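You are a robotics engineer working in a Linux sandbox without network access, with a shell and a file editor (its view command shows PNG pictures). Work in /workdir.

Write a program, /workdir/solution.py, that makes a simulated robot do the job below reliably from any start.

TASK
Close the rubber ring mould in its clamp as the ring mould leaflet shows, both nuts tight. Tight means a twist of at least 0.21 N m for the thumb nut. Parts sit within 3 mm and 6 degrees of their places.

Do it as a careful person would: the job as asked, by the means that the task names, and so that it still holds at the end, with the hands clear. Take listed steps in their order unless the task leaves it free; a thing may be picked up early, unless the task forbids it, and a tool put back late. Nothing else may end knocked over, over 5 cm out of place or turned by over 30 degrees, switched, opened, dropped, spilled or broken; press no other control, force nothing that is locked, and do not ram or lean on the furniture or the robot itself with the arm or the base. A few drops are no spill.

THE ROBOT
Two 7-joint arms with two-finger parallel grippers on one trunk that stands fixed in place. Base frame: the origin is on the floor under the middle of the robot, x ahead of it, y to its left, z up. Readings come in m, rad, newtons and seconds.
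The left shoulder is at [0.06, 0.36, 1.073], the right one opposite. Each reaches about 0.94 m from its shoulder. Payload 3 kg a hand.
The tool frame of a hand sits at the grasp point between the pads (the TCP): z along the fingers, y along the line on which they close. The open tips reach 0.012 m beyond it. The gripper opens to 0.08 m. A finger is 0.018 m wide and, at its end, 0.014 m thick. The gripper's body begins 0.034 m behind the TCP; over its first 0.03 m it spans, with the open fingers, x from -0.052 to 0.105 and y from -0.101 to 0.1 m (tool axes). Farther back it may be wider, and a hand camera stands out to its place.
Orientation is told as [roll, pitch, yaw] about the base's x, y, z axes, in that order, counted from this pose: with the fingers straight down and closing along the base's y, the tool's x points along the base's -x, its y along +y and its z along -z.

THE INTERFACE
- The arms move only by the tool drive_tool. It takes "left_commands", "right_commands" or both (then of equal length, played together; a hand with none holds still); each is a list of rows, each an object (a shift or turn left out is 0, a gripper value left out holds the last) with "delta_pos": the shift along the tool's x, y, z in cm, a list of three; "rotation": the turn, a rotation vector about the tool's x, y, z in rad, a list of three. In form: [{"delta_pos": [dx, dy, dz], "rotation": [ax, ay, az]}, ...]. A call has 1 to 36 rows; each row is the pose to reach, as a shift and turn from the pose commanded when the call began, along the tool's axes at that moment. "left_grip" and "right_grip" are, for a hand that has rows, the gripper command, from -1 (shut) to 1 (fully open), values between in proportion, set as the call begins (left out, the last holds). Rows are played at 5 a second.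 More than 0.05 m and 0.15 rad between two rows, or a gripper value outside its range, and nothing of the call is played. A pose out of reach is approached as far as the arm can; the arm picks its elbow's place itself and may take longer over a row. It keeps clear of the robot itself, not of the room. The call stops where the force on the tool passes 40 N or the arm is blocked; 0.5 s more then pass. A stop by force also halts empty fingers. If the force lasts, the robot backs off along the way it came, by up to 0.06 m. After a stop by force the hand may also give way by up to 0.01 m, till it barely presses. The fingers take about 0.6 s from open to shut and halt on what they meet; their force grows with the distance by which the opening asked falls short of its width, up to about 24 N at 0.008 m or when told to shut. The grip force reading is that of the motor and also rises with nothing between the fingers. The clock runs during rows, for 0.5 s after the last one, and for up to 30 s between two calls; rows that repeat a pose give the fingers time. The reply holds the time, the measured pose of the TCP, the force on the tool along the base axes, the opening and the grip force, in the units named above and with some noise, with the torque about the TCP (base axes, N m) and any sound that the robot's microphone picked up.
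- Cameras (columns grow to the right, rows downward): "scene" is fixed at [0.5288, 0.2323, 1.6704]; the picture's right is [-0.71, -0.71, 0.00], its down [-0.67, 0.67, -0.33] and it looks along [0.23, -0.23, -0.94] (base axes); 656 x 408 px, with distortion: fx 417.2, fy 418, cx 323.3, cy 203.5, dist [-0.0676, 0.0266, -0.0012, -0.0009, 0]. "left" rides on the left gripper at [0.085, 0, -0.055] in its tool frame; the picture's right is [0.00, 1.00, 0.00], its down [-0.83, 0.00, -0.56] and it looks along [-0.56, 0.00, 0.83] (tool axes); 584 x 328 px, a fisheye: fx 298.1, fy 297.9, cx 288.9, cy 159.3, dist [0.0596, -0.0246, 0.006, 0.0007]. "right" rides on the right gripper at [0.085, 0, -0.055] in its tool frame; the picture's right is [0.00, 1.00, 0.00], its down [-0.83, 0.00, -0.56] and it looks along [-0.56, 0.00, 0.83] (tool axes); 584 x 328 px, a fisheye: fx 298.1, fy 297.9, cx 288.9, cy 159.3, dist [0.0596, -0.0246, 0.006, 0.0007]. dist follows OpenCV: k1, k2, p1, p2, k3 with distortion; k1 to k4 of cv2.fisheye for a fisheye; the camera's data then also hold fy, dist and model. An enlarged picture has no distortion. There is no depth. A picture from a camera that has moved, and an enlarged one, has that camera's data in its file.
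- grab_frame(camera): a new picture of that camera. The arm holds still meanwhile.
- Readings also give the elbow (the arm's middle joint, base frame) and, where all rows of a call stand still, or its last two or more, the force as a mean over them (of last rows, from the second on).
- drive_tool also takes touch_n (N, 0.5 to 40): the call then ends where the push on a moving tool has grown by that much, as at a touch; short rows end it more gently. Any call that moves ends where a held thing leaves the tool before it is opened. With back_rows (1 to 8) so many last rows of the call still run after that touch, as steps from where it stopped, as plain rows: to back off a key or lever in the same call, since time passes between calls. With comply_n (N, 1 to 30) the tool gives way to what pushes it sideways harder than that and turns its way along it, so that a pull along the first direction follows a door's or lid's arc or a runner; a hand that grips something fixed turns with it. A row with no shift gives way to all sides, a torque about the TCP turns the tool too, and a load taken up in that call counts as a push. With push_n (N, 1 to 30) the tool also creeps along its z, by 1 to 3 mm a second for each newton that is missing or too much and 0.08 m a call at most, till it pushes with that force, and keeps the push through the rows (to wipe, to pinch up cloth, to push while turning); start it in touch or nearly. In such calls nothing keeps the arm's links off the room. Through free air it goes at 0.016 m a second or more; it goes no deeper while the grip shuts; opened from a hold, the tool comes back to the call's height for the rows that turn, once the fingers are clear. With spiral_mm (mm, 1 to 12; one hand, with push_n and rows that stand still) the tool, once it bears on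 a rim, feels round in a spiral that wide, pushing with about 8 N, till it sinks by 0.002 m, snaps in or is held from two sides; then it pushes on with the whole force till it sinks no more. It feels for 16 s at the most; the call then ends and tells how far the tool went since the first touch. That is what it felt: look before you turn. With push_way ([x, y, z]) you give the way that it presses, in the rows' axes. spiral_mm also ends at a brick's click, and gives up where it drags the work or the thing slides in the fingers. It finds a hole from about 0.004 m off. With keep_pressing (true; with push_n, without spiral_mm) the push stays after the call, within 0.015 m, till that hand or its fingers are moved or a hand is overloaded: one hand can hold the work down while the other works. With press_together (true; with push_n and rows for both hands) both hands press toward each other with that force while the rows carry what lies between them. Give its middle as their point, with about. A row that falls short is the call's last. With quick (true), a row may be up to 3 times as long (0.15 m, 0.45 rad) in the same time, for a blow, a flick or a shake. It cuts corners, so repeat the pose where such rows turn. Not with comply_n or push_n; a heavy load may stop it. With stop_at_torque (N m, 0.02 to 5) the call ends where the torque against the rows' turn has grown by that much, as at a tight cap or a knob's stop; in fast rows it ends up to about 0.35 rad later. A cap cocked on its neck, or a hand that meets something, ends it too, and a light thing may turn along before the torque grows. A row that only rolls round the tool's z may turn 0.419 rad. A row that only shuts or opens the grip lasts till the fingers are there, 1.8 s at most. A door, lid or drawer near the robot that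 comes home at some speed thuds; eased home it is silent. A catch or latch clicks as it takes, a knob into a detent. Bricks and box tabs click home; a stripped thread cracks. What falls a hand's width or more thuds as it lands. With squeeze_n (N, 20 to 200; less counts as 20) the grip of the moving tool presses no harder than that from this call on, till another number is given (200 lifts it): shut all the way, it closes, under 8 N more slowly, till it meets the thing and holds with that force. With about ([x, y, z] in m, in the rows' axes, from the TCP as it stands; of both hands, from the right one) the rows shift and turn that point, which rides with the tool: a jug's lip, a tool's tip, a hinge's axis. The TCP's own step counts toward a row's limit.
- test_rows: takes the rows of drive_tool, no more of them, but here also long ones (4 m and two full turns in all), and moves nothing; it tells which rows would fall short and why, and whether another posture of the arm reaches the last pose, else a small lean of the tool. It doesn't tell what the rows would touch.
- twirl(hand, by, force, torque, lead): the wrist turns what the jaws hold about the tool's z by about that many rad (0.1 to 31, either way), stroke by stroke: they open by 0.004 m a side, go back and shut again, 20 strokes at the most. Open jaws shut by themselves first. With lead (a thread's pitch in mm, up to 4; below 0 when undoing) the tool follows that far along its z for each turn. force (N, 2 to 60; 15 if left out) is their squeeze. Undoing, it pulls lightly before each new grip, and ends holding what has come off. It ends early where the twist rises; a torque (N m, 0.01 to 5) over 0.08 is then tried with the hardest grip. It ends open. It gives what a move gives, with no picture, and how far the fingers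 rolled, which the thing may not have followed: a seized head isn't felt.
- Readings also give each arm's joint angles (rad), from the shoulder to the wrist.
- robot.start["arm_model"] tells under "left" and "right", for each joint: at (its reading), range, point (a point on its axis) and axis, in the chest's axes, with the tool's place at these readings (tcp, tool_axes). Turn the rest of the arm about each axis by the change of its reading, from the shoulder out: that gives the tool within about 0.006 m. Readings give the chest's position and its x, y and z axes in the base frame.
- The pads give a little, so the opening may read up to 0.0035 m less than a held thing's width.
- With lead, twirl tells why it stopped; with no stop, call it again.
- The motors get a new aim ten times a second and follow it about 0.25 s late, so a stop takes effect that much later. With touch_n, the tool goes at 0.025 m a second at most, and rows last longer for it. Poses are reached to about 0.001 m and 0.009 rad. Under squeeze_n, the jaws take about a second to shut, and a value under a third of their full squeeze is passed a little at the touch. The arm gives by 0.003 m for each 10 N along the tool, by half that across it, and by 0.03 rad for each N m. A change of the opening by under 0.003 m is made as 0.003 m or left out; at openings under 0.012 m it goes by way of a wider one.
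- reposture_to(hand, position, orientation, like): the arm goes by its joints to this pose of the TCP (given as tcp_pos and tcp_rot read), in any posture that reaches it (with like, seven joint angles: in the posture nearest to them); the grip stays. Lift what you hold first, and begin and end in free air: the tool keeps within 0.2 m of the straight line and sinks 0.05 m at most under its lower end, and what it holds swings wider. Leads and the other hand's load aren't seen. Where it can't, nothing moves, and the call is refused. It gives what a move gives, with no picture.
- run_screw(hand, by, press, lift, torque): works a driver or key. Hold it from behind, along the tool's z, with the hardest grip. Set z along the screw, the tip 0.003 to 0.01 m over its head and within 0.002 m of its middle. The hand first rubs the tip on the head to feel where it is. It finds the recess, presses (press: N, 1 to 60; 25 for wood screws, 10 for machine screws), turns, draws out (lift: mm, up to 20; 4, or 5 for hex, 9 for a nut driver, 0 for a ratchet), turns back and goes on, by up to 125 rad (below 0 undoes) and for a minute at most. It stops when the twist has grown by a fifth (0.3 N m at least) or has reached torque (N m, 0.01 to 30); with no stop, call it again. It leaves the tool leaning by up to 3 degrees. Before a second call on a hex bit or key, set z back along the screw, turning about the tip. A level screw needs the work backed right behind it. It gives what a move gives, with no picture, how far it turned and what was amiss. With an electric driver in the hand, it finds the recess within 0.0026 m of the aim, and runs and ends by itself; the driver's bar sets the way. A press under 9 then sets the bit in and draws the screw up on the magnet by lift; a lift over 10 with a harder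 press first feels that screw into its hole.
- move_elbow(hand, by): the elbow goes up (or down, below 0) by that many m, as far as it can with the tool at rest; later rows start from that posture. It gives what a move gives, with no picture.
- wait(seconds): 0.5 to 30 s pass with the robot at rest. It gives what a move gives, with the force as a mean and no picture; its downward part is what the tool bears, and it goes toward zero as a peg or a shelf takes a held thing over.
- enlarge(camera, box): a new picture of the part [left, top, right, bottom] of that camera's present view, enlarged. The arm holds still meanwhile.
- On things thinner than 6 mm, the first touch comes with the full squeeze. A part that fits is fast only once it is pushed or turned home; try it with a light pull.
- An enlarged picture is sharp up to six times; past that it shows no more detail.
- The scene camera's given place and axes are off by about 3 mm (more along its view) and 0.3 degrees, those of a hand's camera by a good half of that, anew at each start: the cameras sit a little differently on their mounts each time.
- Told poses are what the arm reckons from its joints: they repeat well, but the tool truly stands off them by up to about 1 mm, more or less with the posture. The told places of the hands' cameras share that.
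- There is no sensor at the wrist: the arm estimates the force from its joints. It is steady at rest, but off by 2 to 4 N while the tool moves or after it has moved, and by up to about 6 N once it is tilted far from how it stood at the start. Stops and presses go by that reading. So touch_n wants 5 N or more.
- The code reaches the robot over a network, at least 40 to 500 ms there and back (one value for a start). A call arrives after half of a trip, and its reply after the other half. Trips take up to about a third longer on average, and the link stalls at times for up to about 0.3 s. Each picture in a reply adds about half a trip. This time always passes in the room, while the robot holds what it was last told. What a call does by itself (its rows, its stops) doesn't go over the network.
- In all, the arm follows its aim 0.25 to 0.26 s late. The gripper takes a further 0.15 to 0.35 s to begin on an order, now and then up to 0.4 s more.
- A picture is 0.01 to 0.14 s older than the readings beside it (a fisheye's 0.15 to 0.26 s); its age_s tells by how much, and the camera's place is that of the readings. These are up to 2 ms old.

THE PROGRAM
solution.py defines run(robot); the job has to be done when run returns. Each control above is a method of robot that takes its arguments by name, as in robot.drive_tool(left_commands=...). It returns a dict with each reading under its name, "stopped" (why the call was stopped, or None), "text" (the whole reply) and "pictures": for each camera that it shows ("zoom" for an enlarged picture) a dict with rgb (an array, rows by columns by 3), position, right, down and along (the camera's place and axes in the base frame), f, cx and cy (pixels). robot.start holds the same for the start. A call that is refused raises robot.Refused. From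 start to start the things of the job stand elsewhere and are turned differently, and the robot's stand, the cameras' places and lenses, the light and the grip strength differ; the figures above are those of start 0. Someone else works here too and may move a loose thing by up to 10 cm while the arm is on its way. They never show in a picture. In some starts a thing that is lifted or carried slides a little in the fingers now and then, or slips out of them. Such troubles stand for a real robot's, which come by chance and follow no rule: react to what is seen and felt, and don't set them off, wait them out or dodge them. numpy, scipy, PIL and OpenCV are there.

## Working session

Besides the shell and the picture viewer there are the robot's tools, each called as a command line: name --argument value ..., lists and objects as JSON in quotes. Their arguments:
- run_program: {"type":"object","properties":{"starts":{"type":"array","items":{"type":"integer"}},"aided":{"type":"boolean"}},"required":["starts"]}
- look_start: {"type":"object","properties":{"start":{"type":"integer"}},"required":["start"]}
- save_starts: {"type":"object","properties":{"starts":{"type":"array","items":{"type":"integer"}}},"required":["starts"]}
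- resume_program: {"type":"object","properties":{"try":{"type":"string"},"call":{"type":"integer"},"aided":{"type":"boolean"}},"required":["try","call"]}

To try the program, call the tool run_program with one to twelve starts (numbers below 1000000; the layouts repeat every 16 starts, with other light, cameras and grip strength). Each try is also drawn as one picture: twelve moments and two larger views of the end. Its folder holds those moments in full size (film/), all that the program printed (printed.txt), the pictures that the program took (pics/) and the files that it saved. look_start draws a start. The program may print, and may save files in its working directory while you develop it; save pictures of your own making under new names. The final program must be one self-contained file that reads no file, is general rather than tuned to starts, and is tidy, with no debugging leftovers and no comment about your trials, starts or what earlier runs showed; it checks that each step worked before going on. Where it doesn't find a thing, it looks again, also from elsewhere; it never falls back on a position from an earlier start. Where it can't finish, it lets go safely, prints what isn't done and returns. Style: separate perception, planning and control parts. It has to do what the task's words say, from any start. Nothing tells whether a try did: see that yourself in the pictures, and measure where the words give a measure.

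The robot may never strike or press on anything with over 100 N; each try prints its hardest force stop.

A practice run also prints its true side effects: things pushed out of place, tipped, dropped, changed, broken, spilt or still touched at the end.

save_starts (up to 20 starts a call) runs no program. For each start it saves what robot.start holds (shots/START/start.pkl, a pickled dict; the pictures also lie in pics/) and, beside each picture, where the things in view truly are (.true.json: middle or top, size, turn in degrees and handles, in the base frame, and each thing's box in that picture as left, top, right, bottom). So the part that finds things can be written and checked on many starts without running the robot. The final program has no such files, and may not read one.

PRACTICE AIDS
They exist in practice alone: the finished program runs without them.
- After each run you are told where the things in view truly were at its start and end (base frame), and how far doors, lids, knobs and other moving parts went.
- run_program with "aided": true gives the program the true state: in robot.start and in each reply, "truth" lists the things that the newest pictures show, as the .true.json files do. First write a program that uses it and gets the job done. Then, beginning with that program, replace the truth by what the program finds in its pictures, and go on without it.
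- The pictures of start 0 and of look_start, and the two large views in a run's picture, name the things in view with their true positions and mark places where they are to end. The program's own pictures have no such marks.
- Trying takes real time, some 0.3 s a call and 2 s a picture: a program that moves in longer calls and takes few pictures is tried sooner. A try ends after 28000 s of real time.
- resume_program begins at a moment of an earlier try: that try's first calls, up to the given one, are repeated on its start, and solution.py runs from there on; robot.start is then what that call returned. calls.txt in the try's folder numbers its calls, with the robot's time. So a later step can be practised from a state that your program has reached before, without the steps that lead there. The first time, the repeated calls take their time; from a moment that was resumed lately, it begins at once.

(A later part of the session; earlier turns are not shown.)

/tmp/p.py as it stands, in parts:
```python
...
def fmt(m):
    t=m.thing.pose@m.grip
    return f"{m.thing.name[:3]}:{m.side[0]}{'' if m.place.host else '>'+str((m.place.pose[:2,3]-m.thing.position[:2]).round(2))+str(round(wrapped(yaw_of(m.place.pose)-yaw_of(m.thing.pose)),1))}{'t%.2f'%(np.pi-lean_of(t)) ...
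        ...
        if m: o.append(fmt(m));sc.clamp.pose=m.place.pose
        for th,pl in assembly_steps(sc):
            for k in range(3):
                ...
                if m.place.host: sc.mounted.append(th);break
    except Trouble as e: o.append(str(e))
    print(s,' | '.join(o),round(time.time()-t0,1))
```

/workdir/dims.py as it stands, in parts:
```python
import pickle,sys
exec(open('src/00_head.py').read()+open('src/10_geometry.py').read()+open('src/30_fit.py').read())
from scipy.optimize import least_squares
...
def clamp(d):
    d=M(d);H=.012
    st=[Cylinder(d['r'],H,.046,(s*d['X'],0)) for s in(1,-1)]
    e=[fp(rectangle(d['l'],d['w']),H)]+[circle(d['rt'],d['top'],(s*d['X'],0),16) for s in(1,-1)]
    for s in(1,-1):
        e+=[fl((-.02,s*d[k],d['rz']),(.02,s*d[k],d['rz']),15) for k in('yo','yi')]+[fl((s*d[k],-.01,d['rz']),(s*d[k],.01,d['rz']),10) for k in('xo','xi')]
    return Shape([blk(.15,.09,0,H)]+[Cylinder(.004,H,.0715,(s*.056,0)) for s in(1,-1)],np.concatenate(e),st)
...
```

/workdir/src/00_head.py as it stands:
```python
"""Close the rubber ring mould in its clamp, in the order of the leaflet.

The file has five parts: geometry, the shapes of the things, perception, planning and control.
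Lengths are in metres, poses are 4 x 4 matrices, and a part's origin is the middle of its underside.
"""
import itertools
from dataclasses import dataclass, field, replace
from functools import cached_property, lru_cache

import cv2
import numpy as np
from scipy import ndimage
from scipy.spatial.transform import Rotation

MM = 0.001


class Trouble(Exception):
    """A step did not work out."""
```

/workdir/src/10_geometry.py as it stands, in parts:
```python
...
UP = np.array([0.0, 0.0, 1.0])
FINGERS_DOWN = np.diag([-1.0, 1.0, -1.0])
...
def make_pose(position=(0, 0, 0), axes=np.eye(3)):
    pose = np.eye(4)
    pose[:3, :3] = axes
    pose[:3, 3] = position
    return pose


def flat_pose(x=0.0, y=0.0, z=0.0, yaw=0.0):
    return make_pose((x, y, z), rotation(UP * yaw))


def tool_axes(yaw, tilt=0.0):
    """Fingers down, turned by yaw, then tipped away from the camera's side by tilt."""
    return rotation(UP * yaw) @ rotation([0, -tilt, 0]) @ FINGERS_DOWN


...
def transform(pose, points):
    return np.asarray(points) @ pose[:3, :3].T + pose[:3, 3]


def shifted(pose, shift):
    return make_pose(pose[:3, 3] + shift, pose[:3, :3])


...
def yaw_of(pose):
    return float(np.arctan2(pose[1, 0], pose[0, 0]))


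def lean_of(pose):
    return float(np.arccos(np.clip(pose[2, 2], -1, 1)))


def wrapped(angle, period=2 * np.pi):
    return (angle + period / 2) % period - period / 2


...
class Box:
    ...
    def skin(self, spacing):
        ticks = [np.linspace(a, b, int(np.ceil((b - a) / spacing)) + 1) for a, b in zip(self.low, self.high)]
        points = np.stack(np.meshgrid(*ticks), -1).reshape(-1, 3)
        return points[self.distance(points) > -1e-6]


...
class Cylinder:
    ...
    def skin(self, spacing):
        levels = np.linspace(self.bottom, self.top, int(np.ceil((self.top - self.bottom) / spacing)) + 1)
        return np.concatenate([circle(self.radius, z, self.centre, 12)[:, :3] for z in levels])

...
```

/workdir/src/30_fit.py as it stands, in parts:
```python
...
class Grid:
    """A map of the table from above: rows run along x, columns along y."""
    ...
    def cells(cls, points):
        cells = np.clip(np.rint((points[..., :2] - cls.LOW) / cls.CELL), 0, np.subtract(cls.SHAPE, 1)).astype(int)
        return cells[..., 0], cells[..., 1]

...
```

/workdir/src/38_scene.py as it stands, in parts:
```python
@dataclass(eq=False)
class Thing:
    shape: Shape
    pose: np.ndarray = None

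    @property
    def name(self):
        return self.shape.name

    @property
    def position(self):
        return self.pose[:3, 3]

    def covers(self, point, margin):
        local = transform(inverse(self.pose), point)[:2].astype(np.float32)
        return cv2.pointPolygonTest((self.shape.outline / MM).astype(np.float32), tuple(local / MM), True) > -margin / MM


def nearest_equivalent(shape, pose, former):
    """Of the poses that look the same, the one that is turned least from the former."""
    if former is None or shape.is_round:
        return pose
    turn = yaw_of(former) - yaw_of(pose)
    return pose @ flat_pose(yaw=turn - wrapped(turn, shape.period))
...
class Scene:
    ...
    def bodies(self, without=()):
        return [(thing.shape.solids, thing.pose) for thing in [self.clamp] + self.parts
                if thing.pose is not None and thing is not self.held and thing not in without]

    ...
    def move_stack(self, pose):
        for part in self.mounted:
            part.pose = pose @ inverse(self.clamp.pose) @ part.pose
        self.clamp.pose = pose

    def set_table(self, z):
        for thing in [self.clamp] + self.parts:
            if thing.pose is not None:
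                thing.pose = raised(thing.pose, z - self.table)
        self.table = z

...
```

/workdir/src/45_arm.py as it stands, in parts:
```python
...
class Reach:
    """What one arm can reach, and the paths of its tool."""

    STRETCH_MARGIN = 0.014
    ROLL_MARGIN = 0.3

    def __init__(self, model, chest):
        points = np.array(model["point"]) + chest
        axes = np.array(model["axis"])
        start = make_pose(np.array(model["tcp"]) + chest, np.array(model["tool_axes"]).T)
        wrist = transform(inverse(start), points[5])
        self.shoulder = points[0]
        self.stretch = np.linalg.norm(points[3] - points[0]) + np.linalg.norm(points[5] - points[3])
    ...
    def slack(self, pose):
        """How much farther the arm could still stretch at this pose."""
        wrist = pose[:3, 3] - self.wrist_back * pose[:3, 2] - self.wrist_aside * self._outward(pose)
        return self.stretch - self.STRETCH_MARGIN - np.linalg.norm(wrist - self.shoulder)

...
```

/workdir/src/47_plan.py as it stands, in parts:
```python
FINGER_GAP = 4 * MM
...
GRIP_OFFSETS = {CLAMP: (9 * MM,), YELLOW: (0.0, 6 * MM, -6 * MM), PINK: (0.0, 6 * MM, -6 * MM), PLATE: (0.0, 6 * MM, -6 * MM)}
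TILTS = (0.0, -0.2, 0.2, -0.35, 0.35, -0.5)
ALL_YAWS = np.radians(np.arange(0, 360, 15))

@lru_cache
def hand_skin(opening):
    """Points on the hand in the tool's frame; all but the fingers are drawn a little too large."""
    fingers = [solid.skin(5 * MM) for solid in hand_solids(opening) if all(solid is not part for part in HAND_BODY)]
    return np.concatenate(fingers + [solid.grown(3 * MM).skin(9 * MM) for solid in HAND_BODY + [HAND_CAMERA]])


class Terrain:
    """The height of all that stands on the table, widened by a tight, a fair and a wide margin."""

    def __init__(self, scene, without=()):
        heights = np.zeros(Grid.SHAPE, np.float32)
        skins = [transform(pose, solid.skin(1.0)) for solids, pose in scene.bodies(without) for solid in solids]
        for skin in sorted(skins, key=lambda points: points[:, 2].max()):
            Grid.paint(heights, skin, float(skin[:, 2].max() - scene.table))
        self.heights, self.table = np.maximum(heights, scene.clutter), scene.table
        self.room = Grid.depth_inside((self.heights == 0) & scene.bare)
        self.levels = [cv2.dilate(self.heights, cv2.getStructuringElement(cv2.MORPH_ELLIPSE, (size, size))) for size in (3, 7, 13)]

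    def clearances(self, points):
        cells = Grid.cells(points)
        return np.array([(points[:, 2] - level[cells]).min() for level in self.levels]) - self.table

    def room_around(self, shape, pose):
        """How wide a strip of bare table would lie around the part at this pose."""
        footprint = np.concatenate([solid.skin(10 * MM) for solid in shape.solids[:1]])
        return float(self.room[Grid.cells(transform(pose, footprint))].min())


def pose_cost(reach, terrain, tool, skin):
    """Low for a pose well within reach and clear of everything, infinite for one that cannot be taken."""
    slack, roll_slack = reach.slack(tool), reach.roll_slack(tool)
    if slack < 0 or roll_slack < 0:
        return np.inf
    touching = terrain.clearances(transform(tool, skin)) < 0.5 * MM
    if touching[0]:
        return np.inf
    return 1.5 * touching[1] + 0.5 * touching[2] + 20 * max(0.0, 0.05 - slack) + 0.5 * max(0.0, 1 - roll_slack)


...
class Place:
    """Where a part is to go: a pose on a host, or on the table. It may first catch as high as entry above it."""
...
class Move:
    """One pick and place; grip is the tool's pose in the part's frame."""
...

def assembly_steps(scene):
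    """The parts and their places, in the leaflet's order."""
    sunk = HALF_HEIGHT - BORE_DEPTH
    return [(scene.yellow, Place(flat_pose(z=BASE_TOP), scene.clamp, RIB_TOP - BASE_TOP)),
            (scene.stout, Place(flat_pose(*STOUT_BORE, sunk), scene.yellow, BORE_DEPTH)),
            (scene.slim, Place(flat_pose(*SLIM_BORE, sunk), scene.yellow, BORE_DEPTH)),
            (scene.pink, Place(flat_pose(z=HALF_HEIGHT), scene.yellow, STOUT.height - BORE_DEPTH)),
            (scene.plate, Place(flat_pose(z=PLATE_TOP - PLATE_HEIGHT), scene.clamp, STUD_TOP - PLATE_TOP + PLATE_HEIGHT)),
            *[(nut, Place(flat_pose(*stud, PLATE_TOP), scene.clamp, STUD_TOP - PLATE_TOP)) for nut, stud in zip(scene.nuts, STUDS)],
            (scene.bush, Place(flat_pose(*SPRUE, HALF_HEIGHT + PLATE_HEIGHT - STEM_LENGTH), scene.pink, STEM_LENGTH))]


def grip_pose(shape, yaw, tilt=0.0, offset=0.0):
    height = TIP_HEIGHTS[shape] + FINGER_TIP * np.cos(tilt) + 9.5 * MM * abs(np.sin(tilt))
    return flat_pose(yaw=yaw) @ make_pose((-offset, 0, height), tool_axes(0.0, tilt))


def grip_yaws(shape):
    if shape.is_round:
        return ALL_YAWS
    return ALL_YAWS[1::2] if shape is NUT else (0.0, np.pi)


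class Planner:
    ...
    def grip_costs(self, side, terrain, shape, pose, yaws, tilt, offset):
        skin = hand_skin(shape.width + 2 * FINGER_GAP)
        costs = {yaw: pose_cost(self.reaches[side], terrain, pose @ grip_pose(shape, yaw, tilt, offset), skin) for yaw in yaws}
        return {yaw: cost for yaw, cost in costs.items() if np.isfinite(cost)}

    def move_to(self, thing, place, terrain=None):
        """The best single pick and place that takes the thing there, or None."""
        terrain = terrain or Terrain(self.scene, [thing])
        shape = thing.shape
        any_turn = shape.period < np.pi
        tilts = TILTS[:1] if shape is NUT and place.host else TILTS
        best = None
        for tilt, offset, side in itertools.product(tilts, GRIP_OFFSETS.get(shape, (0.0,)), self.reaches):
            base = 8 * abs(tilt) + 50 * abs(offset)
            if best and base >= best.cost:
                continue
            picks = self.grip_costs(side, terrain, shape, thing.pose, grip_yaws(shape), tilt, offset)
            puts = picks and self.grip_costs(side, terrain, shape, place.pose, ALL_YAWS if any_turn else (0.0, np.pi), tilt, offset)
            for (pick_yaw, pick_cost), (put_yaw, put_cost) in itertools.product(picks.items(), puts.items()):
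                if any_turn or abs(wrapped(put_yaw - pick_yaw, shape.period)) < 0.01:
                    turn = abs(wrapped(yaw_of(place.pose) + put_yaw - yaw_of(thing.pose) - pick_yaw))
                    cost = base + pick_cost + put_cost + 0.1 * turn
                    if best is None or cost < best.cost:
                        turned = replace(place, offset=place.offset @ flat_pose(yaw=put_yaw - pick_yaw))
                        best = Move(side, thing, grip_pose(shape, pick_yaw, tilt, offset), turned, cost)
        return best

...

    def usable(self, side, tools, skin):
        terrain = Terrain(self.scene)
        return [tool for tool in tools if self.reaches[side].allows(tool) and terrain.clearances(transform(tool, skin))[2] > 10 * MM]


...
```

View /workdir/v/a.png

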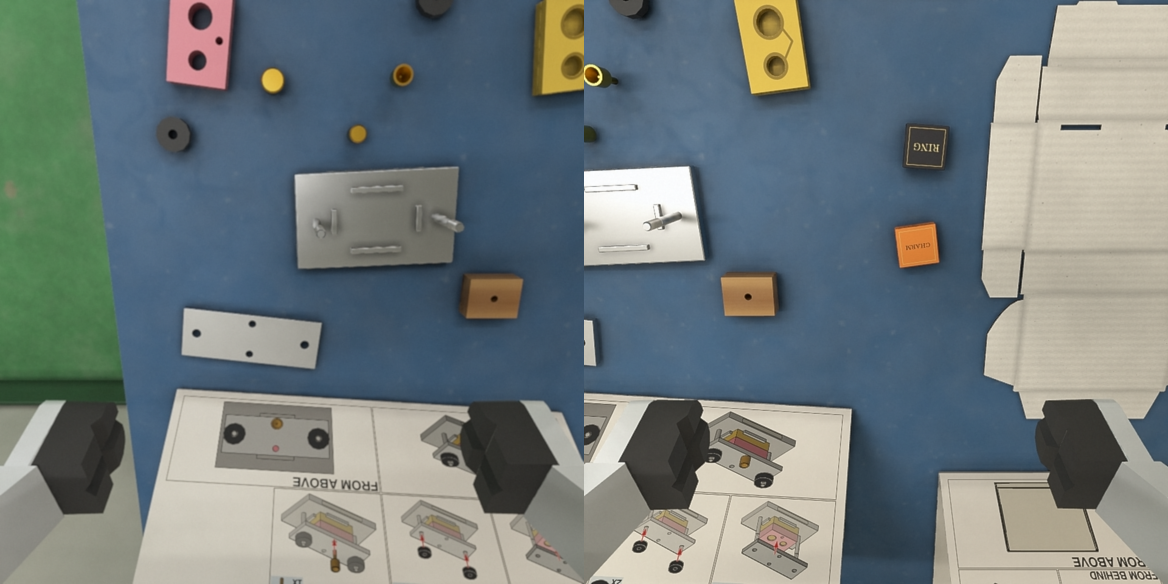

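```bash
cd /workdir && python - <<'E'
s=open('src/38_scene.py').read()
s=s.replace('''    def set_table(self, z):''','''    def carried_with(self, thing):
        return self.stack if thing is self.clamp else [thing]

    def put(self, thing, pose):
        if thing is self.clamp:
            self.move_stack(pose)
        thing.pose = pose

    @contextmanager
    def supposing(self):
        """Undo, on leaving, whatever was moved or mounted meanwhile."""
        poses, mounted = {thing: thing.pose for thing in [self.clamp] + self.parts}, list(self.mounted)
        yield
        self.mounted = mounted
        for thing, pose in poses.items():
            thing.pose = pose

    def set_table(self, z):''')
s=s.replace('''        return [(thing.shape.solids, thing.pose) for thing in [self.clamp] + self.parts
                if thing.pose is not None and thing is not self.held and thing not in without]''','''        absent = [*without, *self.carried_with(self.held)]
        return [(thing.shape.solids, thing.pose) for thing in [self.clamp] + self.parts if thing.pose is not None and thing not in absent]''')
open('src/38_scene.py','w').write(s)
s=open('src/00_head.py').read()
s=s.replace("from dataclasses","from contextlib import contextmanager\nfrom dataclasses")
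open('src/00_head.py','w').write(s)
s=open('src/45_arm.py').read()
s=s.replace("STRETCH_MARGIN = 0.014","STRETCH_MARGIN = 0.009").replace("ROLL_MARGIN = 0.3","ROLL_MARGIN = 0.25")
open('src/45_arm.py','w').write(s)
s=open('src/47_plan.py').read()
s=s.replace("TILTS = (0.0, -0.2, 0.2, -0.35, 0.35, -0.5)","TILTS = (0.0, -0.2, 0.2, -0.35, 0.35, -0.5, -0.65)")
s=s.replace("20 * max(0.0, 0.05 - slack) +","10 * max(0.0, 0.05 - slack) + 200 * max(0.0, 0.012 - slack) +")
s=s.replace('''def assembly_steps''','''@dataclass
class Drag:
    """The fingertips are set down behind a thing, at the tool pose start, and draw it along the table by shift."""

    side: str
    thing: Thing
    start: np.ndarray
    opening: float
    shift: np.ndarray
    cost: float


@dataclass
class Turn:
    """A part's turn in the job as foreseen: its place, what will stand around then, and the move that does it."""

    thing: Thing
    place: Place
    terrain: Terrain
    move: Move


def assembly_steps''')
a=s.index('    def move_to(self');b=s.index('    def usable(')
s=s[:a]+'''    def move_to(self, thing, place, terrain):
        """The best single pick and place that takes the thing there, or None."""
        shape = thing.shape
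        any_turn = shape.period < np.pi
        tilts = TILTS[:1] if shape is NUT and place.host else TILTS
        best = None
        for tilt, offset, side in itertools.product(tilts, GRIP_OFFSETS.get(shape, (0.0,)), self.reaches):
            base = (8 if any_turn else 14) * abs(tilt) + 50 * abs(offset)
            if best and base >= best.cost:
                continue
            picks = self.grip_costs(side, terrain, shape, thing.pose, grip_yaws(shape), tilt, offset)
            puts = picks and self.grip_costs(side, terrain, shape, place.pose, ALL_YAWS if any_turn else (0.0, np.pi), tilt, offset)
            for (pick_yaw, pick_cost), (put_yaw, put_cost) in itertools.product(picks.items(), puts.items()):
                if any_turn or abs(wrapped(put_yaw - pick_yaw, shape.period)) < 0.01:
                    turn = abs(wrapped(yaw_of(place.pose) + put_yaw - yaw_of(thing.pose) - pick_yaw))
                    cost = base + pick_cost + put_cost + 0.1 * turn
                    if best is None or cost < best.cost:
                        turned = replace(place, offset=place.offset @ flat_pose(yaw=put_yaw - pick_yaw))
                        best = Move(side, thing, grip_pose(shape, pick_yaw, tilt, offset), turned, cost)
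        return best

    def foresee(self):
        """Play the rest of the job through; returns each remaining part's turn."""
        turns = []
        with self.scene.supposing():
            for thing, place in assembly_steps(self.scene):
                if thing not in self.scene.mounted:
                    terrain = Terrain(self.scene, [thing])
                    fixed = replace(place, host=Thing(place.host.shape, place.host.pose))
                    turns.append(Turn(thing, fixed, terrain, None if thing.pose is None else self.move_to(thing, place, terrain)))
                    thing.pose = place.pose
                    self.scene.mounted.append(thing)
        return turns

    def onward_cost(self, turn, pose):
        move = self.move_to(Thing(turn.thing.shape, pose), turn.place, turn.terrain)
        return move.cost if move else np.inf

    def free_spots(self, thing, terrain, turns, wanted):
        """Wanted poses on bare table, the nearest and roomiest first and no two alike, with their costs."""
        spots = []
        for shift in itertools.product(np.arange(-0.3, 0.301, 0.015), repeat=2):
            position = np.append(thing.position[:2] + shift, self.scene.table)
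            if terrain.room[Grid.cells(position)] > thing.shape.width / 2 + 12 * MM:
                for turn in turns:
                    pose = flat_pose(*position, yaw_of(thing.pose) + turn)
                    room = terrain.room_around(thing.shape, pose)
                    if room > 12 * MM:
                        spots.append((15 * np.hypot(*shift) + 0.5 * abs(turn) + 50 * max(0.0, 0.03 - room), turn, pose))
        given = []
        for cost, turn, pose in sorted(spots, key=lambda spot: spot[0]):
            if all(turn != other or np.linalg.norm(pose[:3, 3] - near) > 0.025 for other, near in given) and wanted(pose):
                given.append((turn, pose[:3, 3]))
                yield cost, pose

    def best_spot_move(self, thing, turns, wanted, cost_after):
        """The best of the first few moves of the thing to a free spot that let the job go on, or None."""
        terrain = Terrain(self.scene, self.scene.carried_with(thing))
        moves = []
        if self.move_to(thing, Place(thing.pose), terrain):
            for cost, pose in itertools.islice(self.free_spots(thing, terrain, turns, wanted), 300):
                move = self.move_to(thing, Place(pose), terrain)
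                if move and np.isfinite(total := cost + move.cost + cost_after(move.place.pose)):
                    moves.append(replace(move, cost=total))
                if len(moves) == 14:
                    break
        return min(moves, key=lambda move: move.cost, default=None)

    def upright_slacks(self, position):
        tool = make_pose(position + UP * 16 * MM, FINGERS_DOWN)
        return np.array([reach.slack(tool) for reach in self.reaches.values()])

    def move_aside(self, turn):
        """A move to a free spot from which the part can go straight to its place in its turn, or None."""
        able = self.upright_slacks(turn.place.pose[:3, 3]) > 0
        turns = (0.0,) if turn.thing.shape.period < np.pi else np.arange(-3, 5) * np.pi / 4
        return self.best_spot_move(turn.thing, turns, lambda pose: (self.upright_slacks(pose[:3, 3])[able] > 0.02).any(),
                                   lambda pose: self.onward_cost(turn, pose))

    def drag_clear(self, turn):
        """A drag that brings a flat part out to where it can be gripped, or None."""
        thing, drags = turn.thing, []
        terrain = Terrain(self.scene, [thing])
        for quarter, distance in itertools.product(range(4), np.arange(20, 100, 10) * MM):
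            frame = thing.pose @ flat_pose(yaw=quarter * np.pi / 2)
            behind, across = np.abs(thing.shape.outline).max(0)[::-1 if quarter % 2 else 1]
            shift, opening = -distance * frame[:3, 0], min(1.2 * across, 0.06)
            if min(terrain.room_around(thing.shape, shifted(thing.pose, share * shift)) for share in (0.3, 0.6, 1)) < 6 * MM:
                continue
            onward = self.onward_cost(turn, shifted(thing.pose, shift))
            for side, yaw, tilt in itertools.product(self.reaches, (0.0, np.pi), TILTS[:5] if np.isfinite(onward) else ()):
                lean = abs(np.sin(tilt))
                start = frame @ make_pose((behind + FINGER_GAP + 9.5 * MM, 0, 2 * MM + FINGER_TIP * np.cos(tilt) + 9.5 * MM * lean),
                                          tool_axes(yaw, tilt))
                costs = [pose_cost(self.reaches[side], terrain, shifted(start, share * shift), hand_skin(opening)) for share in (0, 0.5, 1.1)]
                drags.append(Drag(side, thing, start, opening, shift, onward + max(costs) + 3 * lean + 20 * distance))
        return min((drag for drag in drags if np.isfinite(drag.cost)), key=lambda drag: drag.cost, default=None)

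    def stands_in_another(self, thing):
        return any(other.pose is not None and other.shape.width > thing.shape.width and other.covers(thing.position, 0.0)
                   for other in self.scene.loose)

    def studs_workable(self, pose, margin):
        """Whether an upright tool reaches both studs and can turn right round on them."""
        sweep = np.concatenate([transform(grip_pose(NUT, yaw), hand_skin(0.04))[::3] for yaw in ALL_YAWS])
        seats = [transform(pose, (*stud, PLATE_TOP)) for stud in STUDS]
        return (all(self.upright_slacks(seat).max() > margin for seat in seats)
                and all((sweep[:, 2] + PLATE_TOP - self.scene.clutter[Grid.cells(sweep + seat)]).min() > 3 * margin for seat in seats))

    def job_cost(self, clamp_pose):
        with self.scene.supposing():
            self.scene.move_stack(clamp_pose)
            return sum(min(turn.move.cost, 8.0) if turn.move else 8.0 for turn in self.foresee())

    def clamp_move(self):
        """A move of the clamp to where its nuts can be turned; None if it stands so already."""
        if self.studs_workable(self.scene.clamp.pose, 7 * MM):
            return None
        move = self.best_spot_move(self.scene.clamp, np.arange(-3, 4) * 0.45, lambda pose: self.studs_workable(pose, 16 * MM), self.job_cost)
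        if move is None and not self.studs_workable(self.scene.clamp.pose, 0.0):
            raise Trouble("there is no spot at which the clamp's nuts can be turned")
        return move

    def next_move(self):
        """What to do next: make room for a part that could not be taken in its turn, or else mount the next one."""
        turns = self.foresee()
        for turn in turns:
            if turn.thing.pose is not None and (turn.move is None or self.stands_in_another(turn.thing)):
                move = self.move_aside(turn) or (self.drag_clear(turn) if turn.thing.shape.period >= np.pi else None)
                if move:
                    return move
        if turns[0].move is None:
            raise Trouble(f"the {turns[0].thing.name} cannot be brought to its place")
        return turns[0].move

'''+s[b:]
s=s.replace('''        footprint = np.concatenate([solid.skin(10 * MM) for solid in shape.solids[:1]])
        return float(self.room[Grid.cells(transform(pose, footprint))].min())''','''        return float(self.room[Grid.cells(transform(pose, footprint(shape)))].min())''')
s=s.replace('''class Terrain:''','''@lru_cache
def footprint(shape):
    return np.unique(shape.solids[0].skin(10 * MM) * (1, 1, 0), axis=0)


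class Terrain:''')
open('src/47_plan.py','w').write(s)
s=open('/tmp/p.py').read()
a=s.index("        for th,pl in assembly_steps(sc):");b=s.index("    except Trouble")
s=s[:a]+'''        while len(sc.mounted)<8 and len(o)<16:
            m=P.next_move()
            if isinstance(m,Drag): o.append(f'DRAG {m.thing.name} {m.side} {m.shift} t{np.pi-lean_of(m.start):.2f} {m.cost:.1f}');m.thing.pose=shifted(m.thing.pose,m.shift);continue
            o.append(fmt(m));m.thing.pose=m.place.pose
            if m.place.host: sc.mounted.append(m.thing)
'''+s[b:]
open('/tmp/p.py','w').write(s)
E
(python /tmp/p.py 0 8 > /tmp/o1 & python /tmp/p.py 8 16 > /tmp/o2; wait); cat /tmp/o1 /tmp/o2
```

```text
0 cla:l>[-0.01  0.  ]-1.8 15.4 | thu:r>[-0.04 -0.03]0.0t0.20 3.0 | yel:l 1.1 | sto:l 0.4 | sli:l 0.3 | pin:l 0.5 | pre:l 0.3 | thu:r 0.2 | thu:l 0.3 | spr:rt0.20 1.8 3.8
1 cla:l>[-0.01  0.  ]0.0 1.1 | yel:l 0.1 | sto:l 0.0 | sli:l 0.0 | pin:r 0.2 | pre:r 0.1 | thu:l 0.0 | thu:l 0.0 | spr:r 0.0 2.9
2 yel:l 0.2 | sto:r 0.0 | sli:l 0.1 | pin:l 0.0 | pre:r 0.0 | thu:l 0.0 | thu:l 0.0 | spr:l 0.0 0.8
3 yel:l 0.3 | sto:r 0.0 | sli:l 0.0 | pin:r 0.0 | pre:l 2.2 | thu:r 0.0 | thu:l 0.0 | spr:l 0.0 0.7
4 yel:l 0.6 | sto:l 0.3 | sli:l 0.0 | pin:l 0.2 | pre:l 0.1 | thu:l 0.0 | thu:l 0.2 | spr:l 0.0 0.7
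5 cla:r>[-0.06  0.  ]0.0 10.3 | sto:l>[-0.1  0. ]0.5t0.65 8.1 | yel:l 0.4 | sto:l 0.2 | sli:l 0.1 | pin:l 0.1 | pre:l 0.1 | thu:l 0.0 | thu:r 0.0 | spr:l 0.0 5.5
6 cla:r>[-0.04 -0.01]1.8 6.9 | yel:r 0.2 | sto:r 0.0 | sli:r 0.0 | pin:r 0.6 | pre:r 0.0 | thu:r 0.0 | thu:r 0.0 | spr:lt0.35 3.7 4.6
7 yel:l 0.4 | sto:l 0.0 | sli:l 0.0 | pin:l 0.2 | pre:l 0.1 | thu:l 0.0 | thu:r 1.2 | spr:l 0.0 1.0
8 yel:l 0.2 | sto:l 0.0 | sli:l 0.1 | pin:lt0.35 7.8 | pre:l 0.0 | thu:l 0.0 | thu:r 0.0 | spr:r 0.0 0.9
9 pin:r>[0. 0.]0.8 2.3 | yel:l 0.0 | sto:l 0.0 | sli:lt0.20 2.6 | pin:r 1.8 | pre:l 0.1 | thu:l 0.1 | thu:l 2.6 | spr:l 0.0 1.4
10 yel:r 0.7 | sto:l 0.0 | sli:l 0.0 | pin:l 0.3 | pre:lt0.20 5.1 | thu:l 0.0 | thu:l 2.0 | spr:l 0.1 0.7
11 spr:l>[ 0.03 -0.04]0.0 0.9 | yel:l 0.3 | sto:l 0.0 | sli:l 0.0 | pin:r 0.1 | pre:l 0.0 | thu:r 0.0 | thu:l 0.0 | spr:l 0.0 1.2
12 DRAG pressure plate right [-0.04  0.   -0.  ] t0.35 2.5 | yel:r 0.1 | sto:r 0.0 | sli:r 0.1 | pin:r 0.2 | pre:r 0.0 | thu:r 0.0 | thu:r 0.0 | spr:r 0.0 1.4
13 thu:r>[-0.1  -0.09]0.3t0.35 5.2 | yel:l 0.2 | sto:l 0.0 | sli:l 0.0 | pin:r 0.3 | pre:r 0.0 | thu:r 0.0 | thu:l 0.0 | spr:l 0.0 1.4
14 yel:l 0.5 | sto:r 0.2 | sli:r 0.1 | pin:r 0.1 | pre:r 0.1 | thu:r 0.0 | thu:r 0.0 | spr:l 0.0 1.0
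15 cla:r>[-0.04  0.08]0.9t0.20 17.9 | yel:l 0.4 | sto:l 0.2 | sli:lt0.20 1.8 | pin:r 2.7 | pre:l 1.2 | thu:l 0.0 | thu:r 0.4 | spr:lt0.50 4.6 4.3
```

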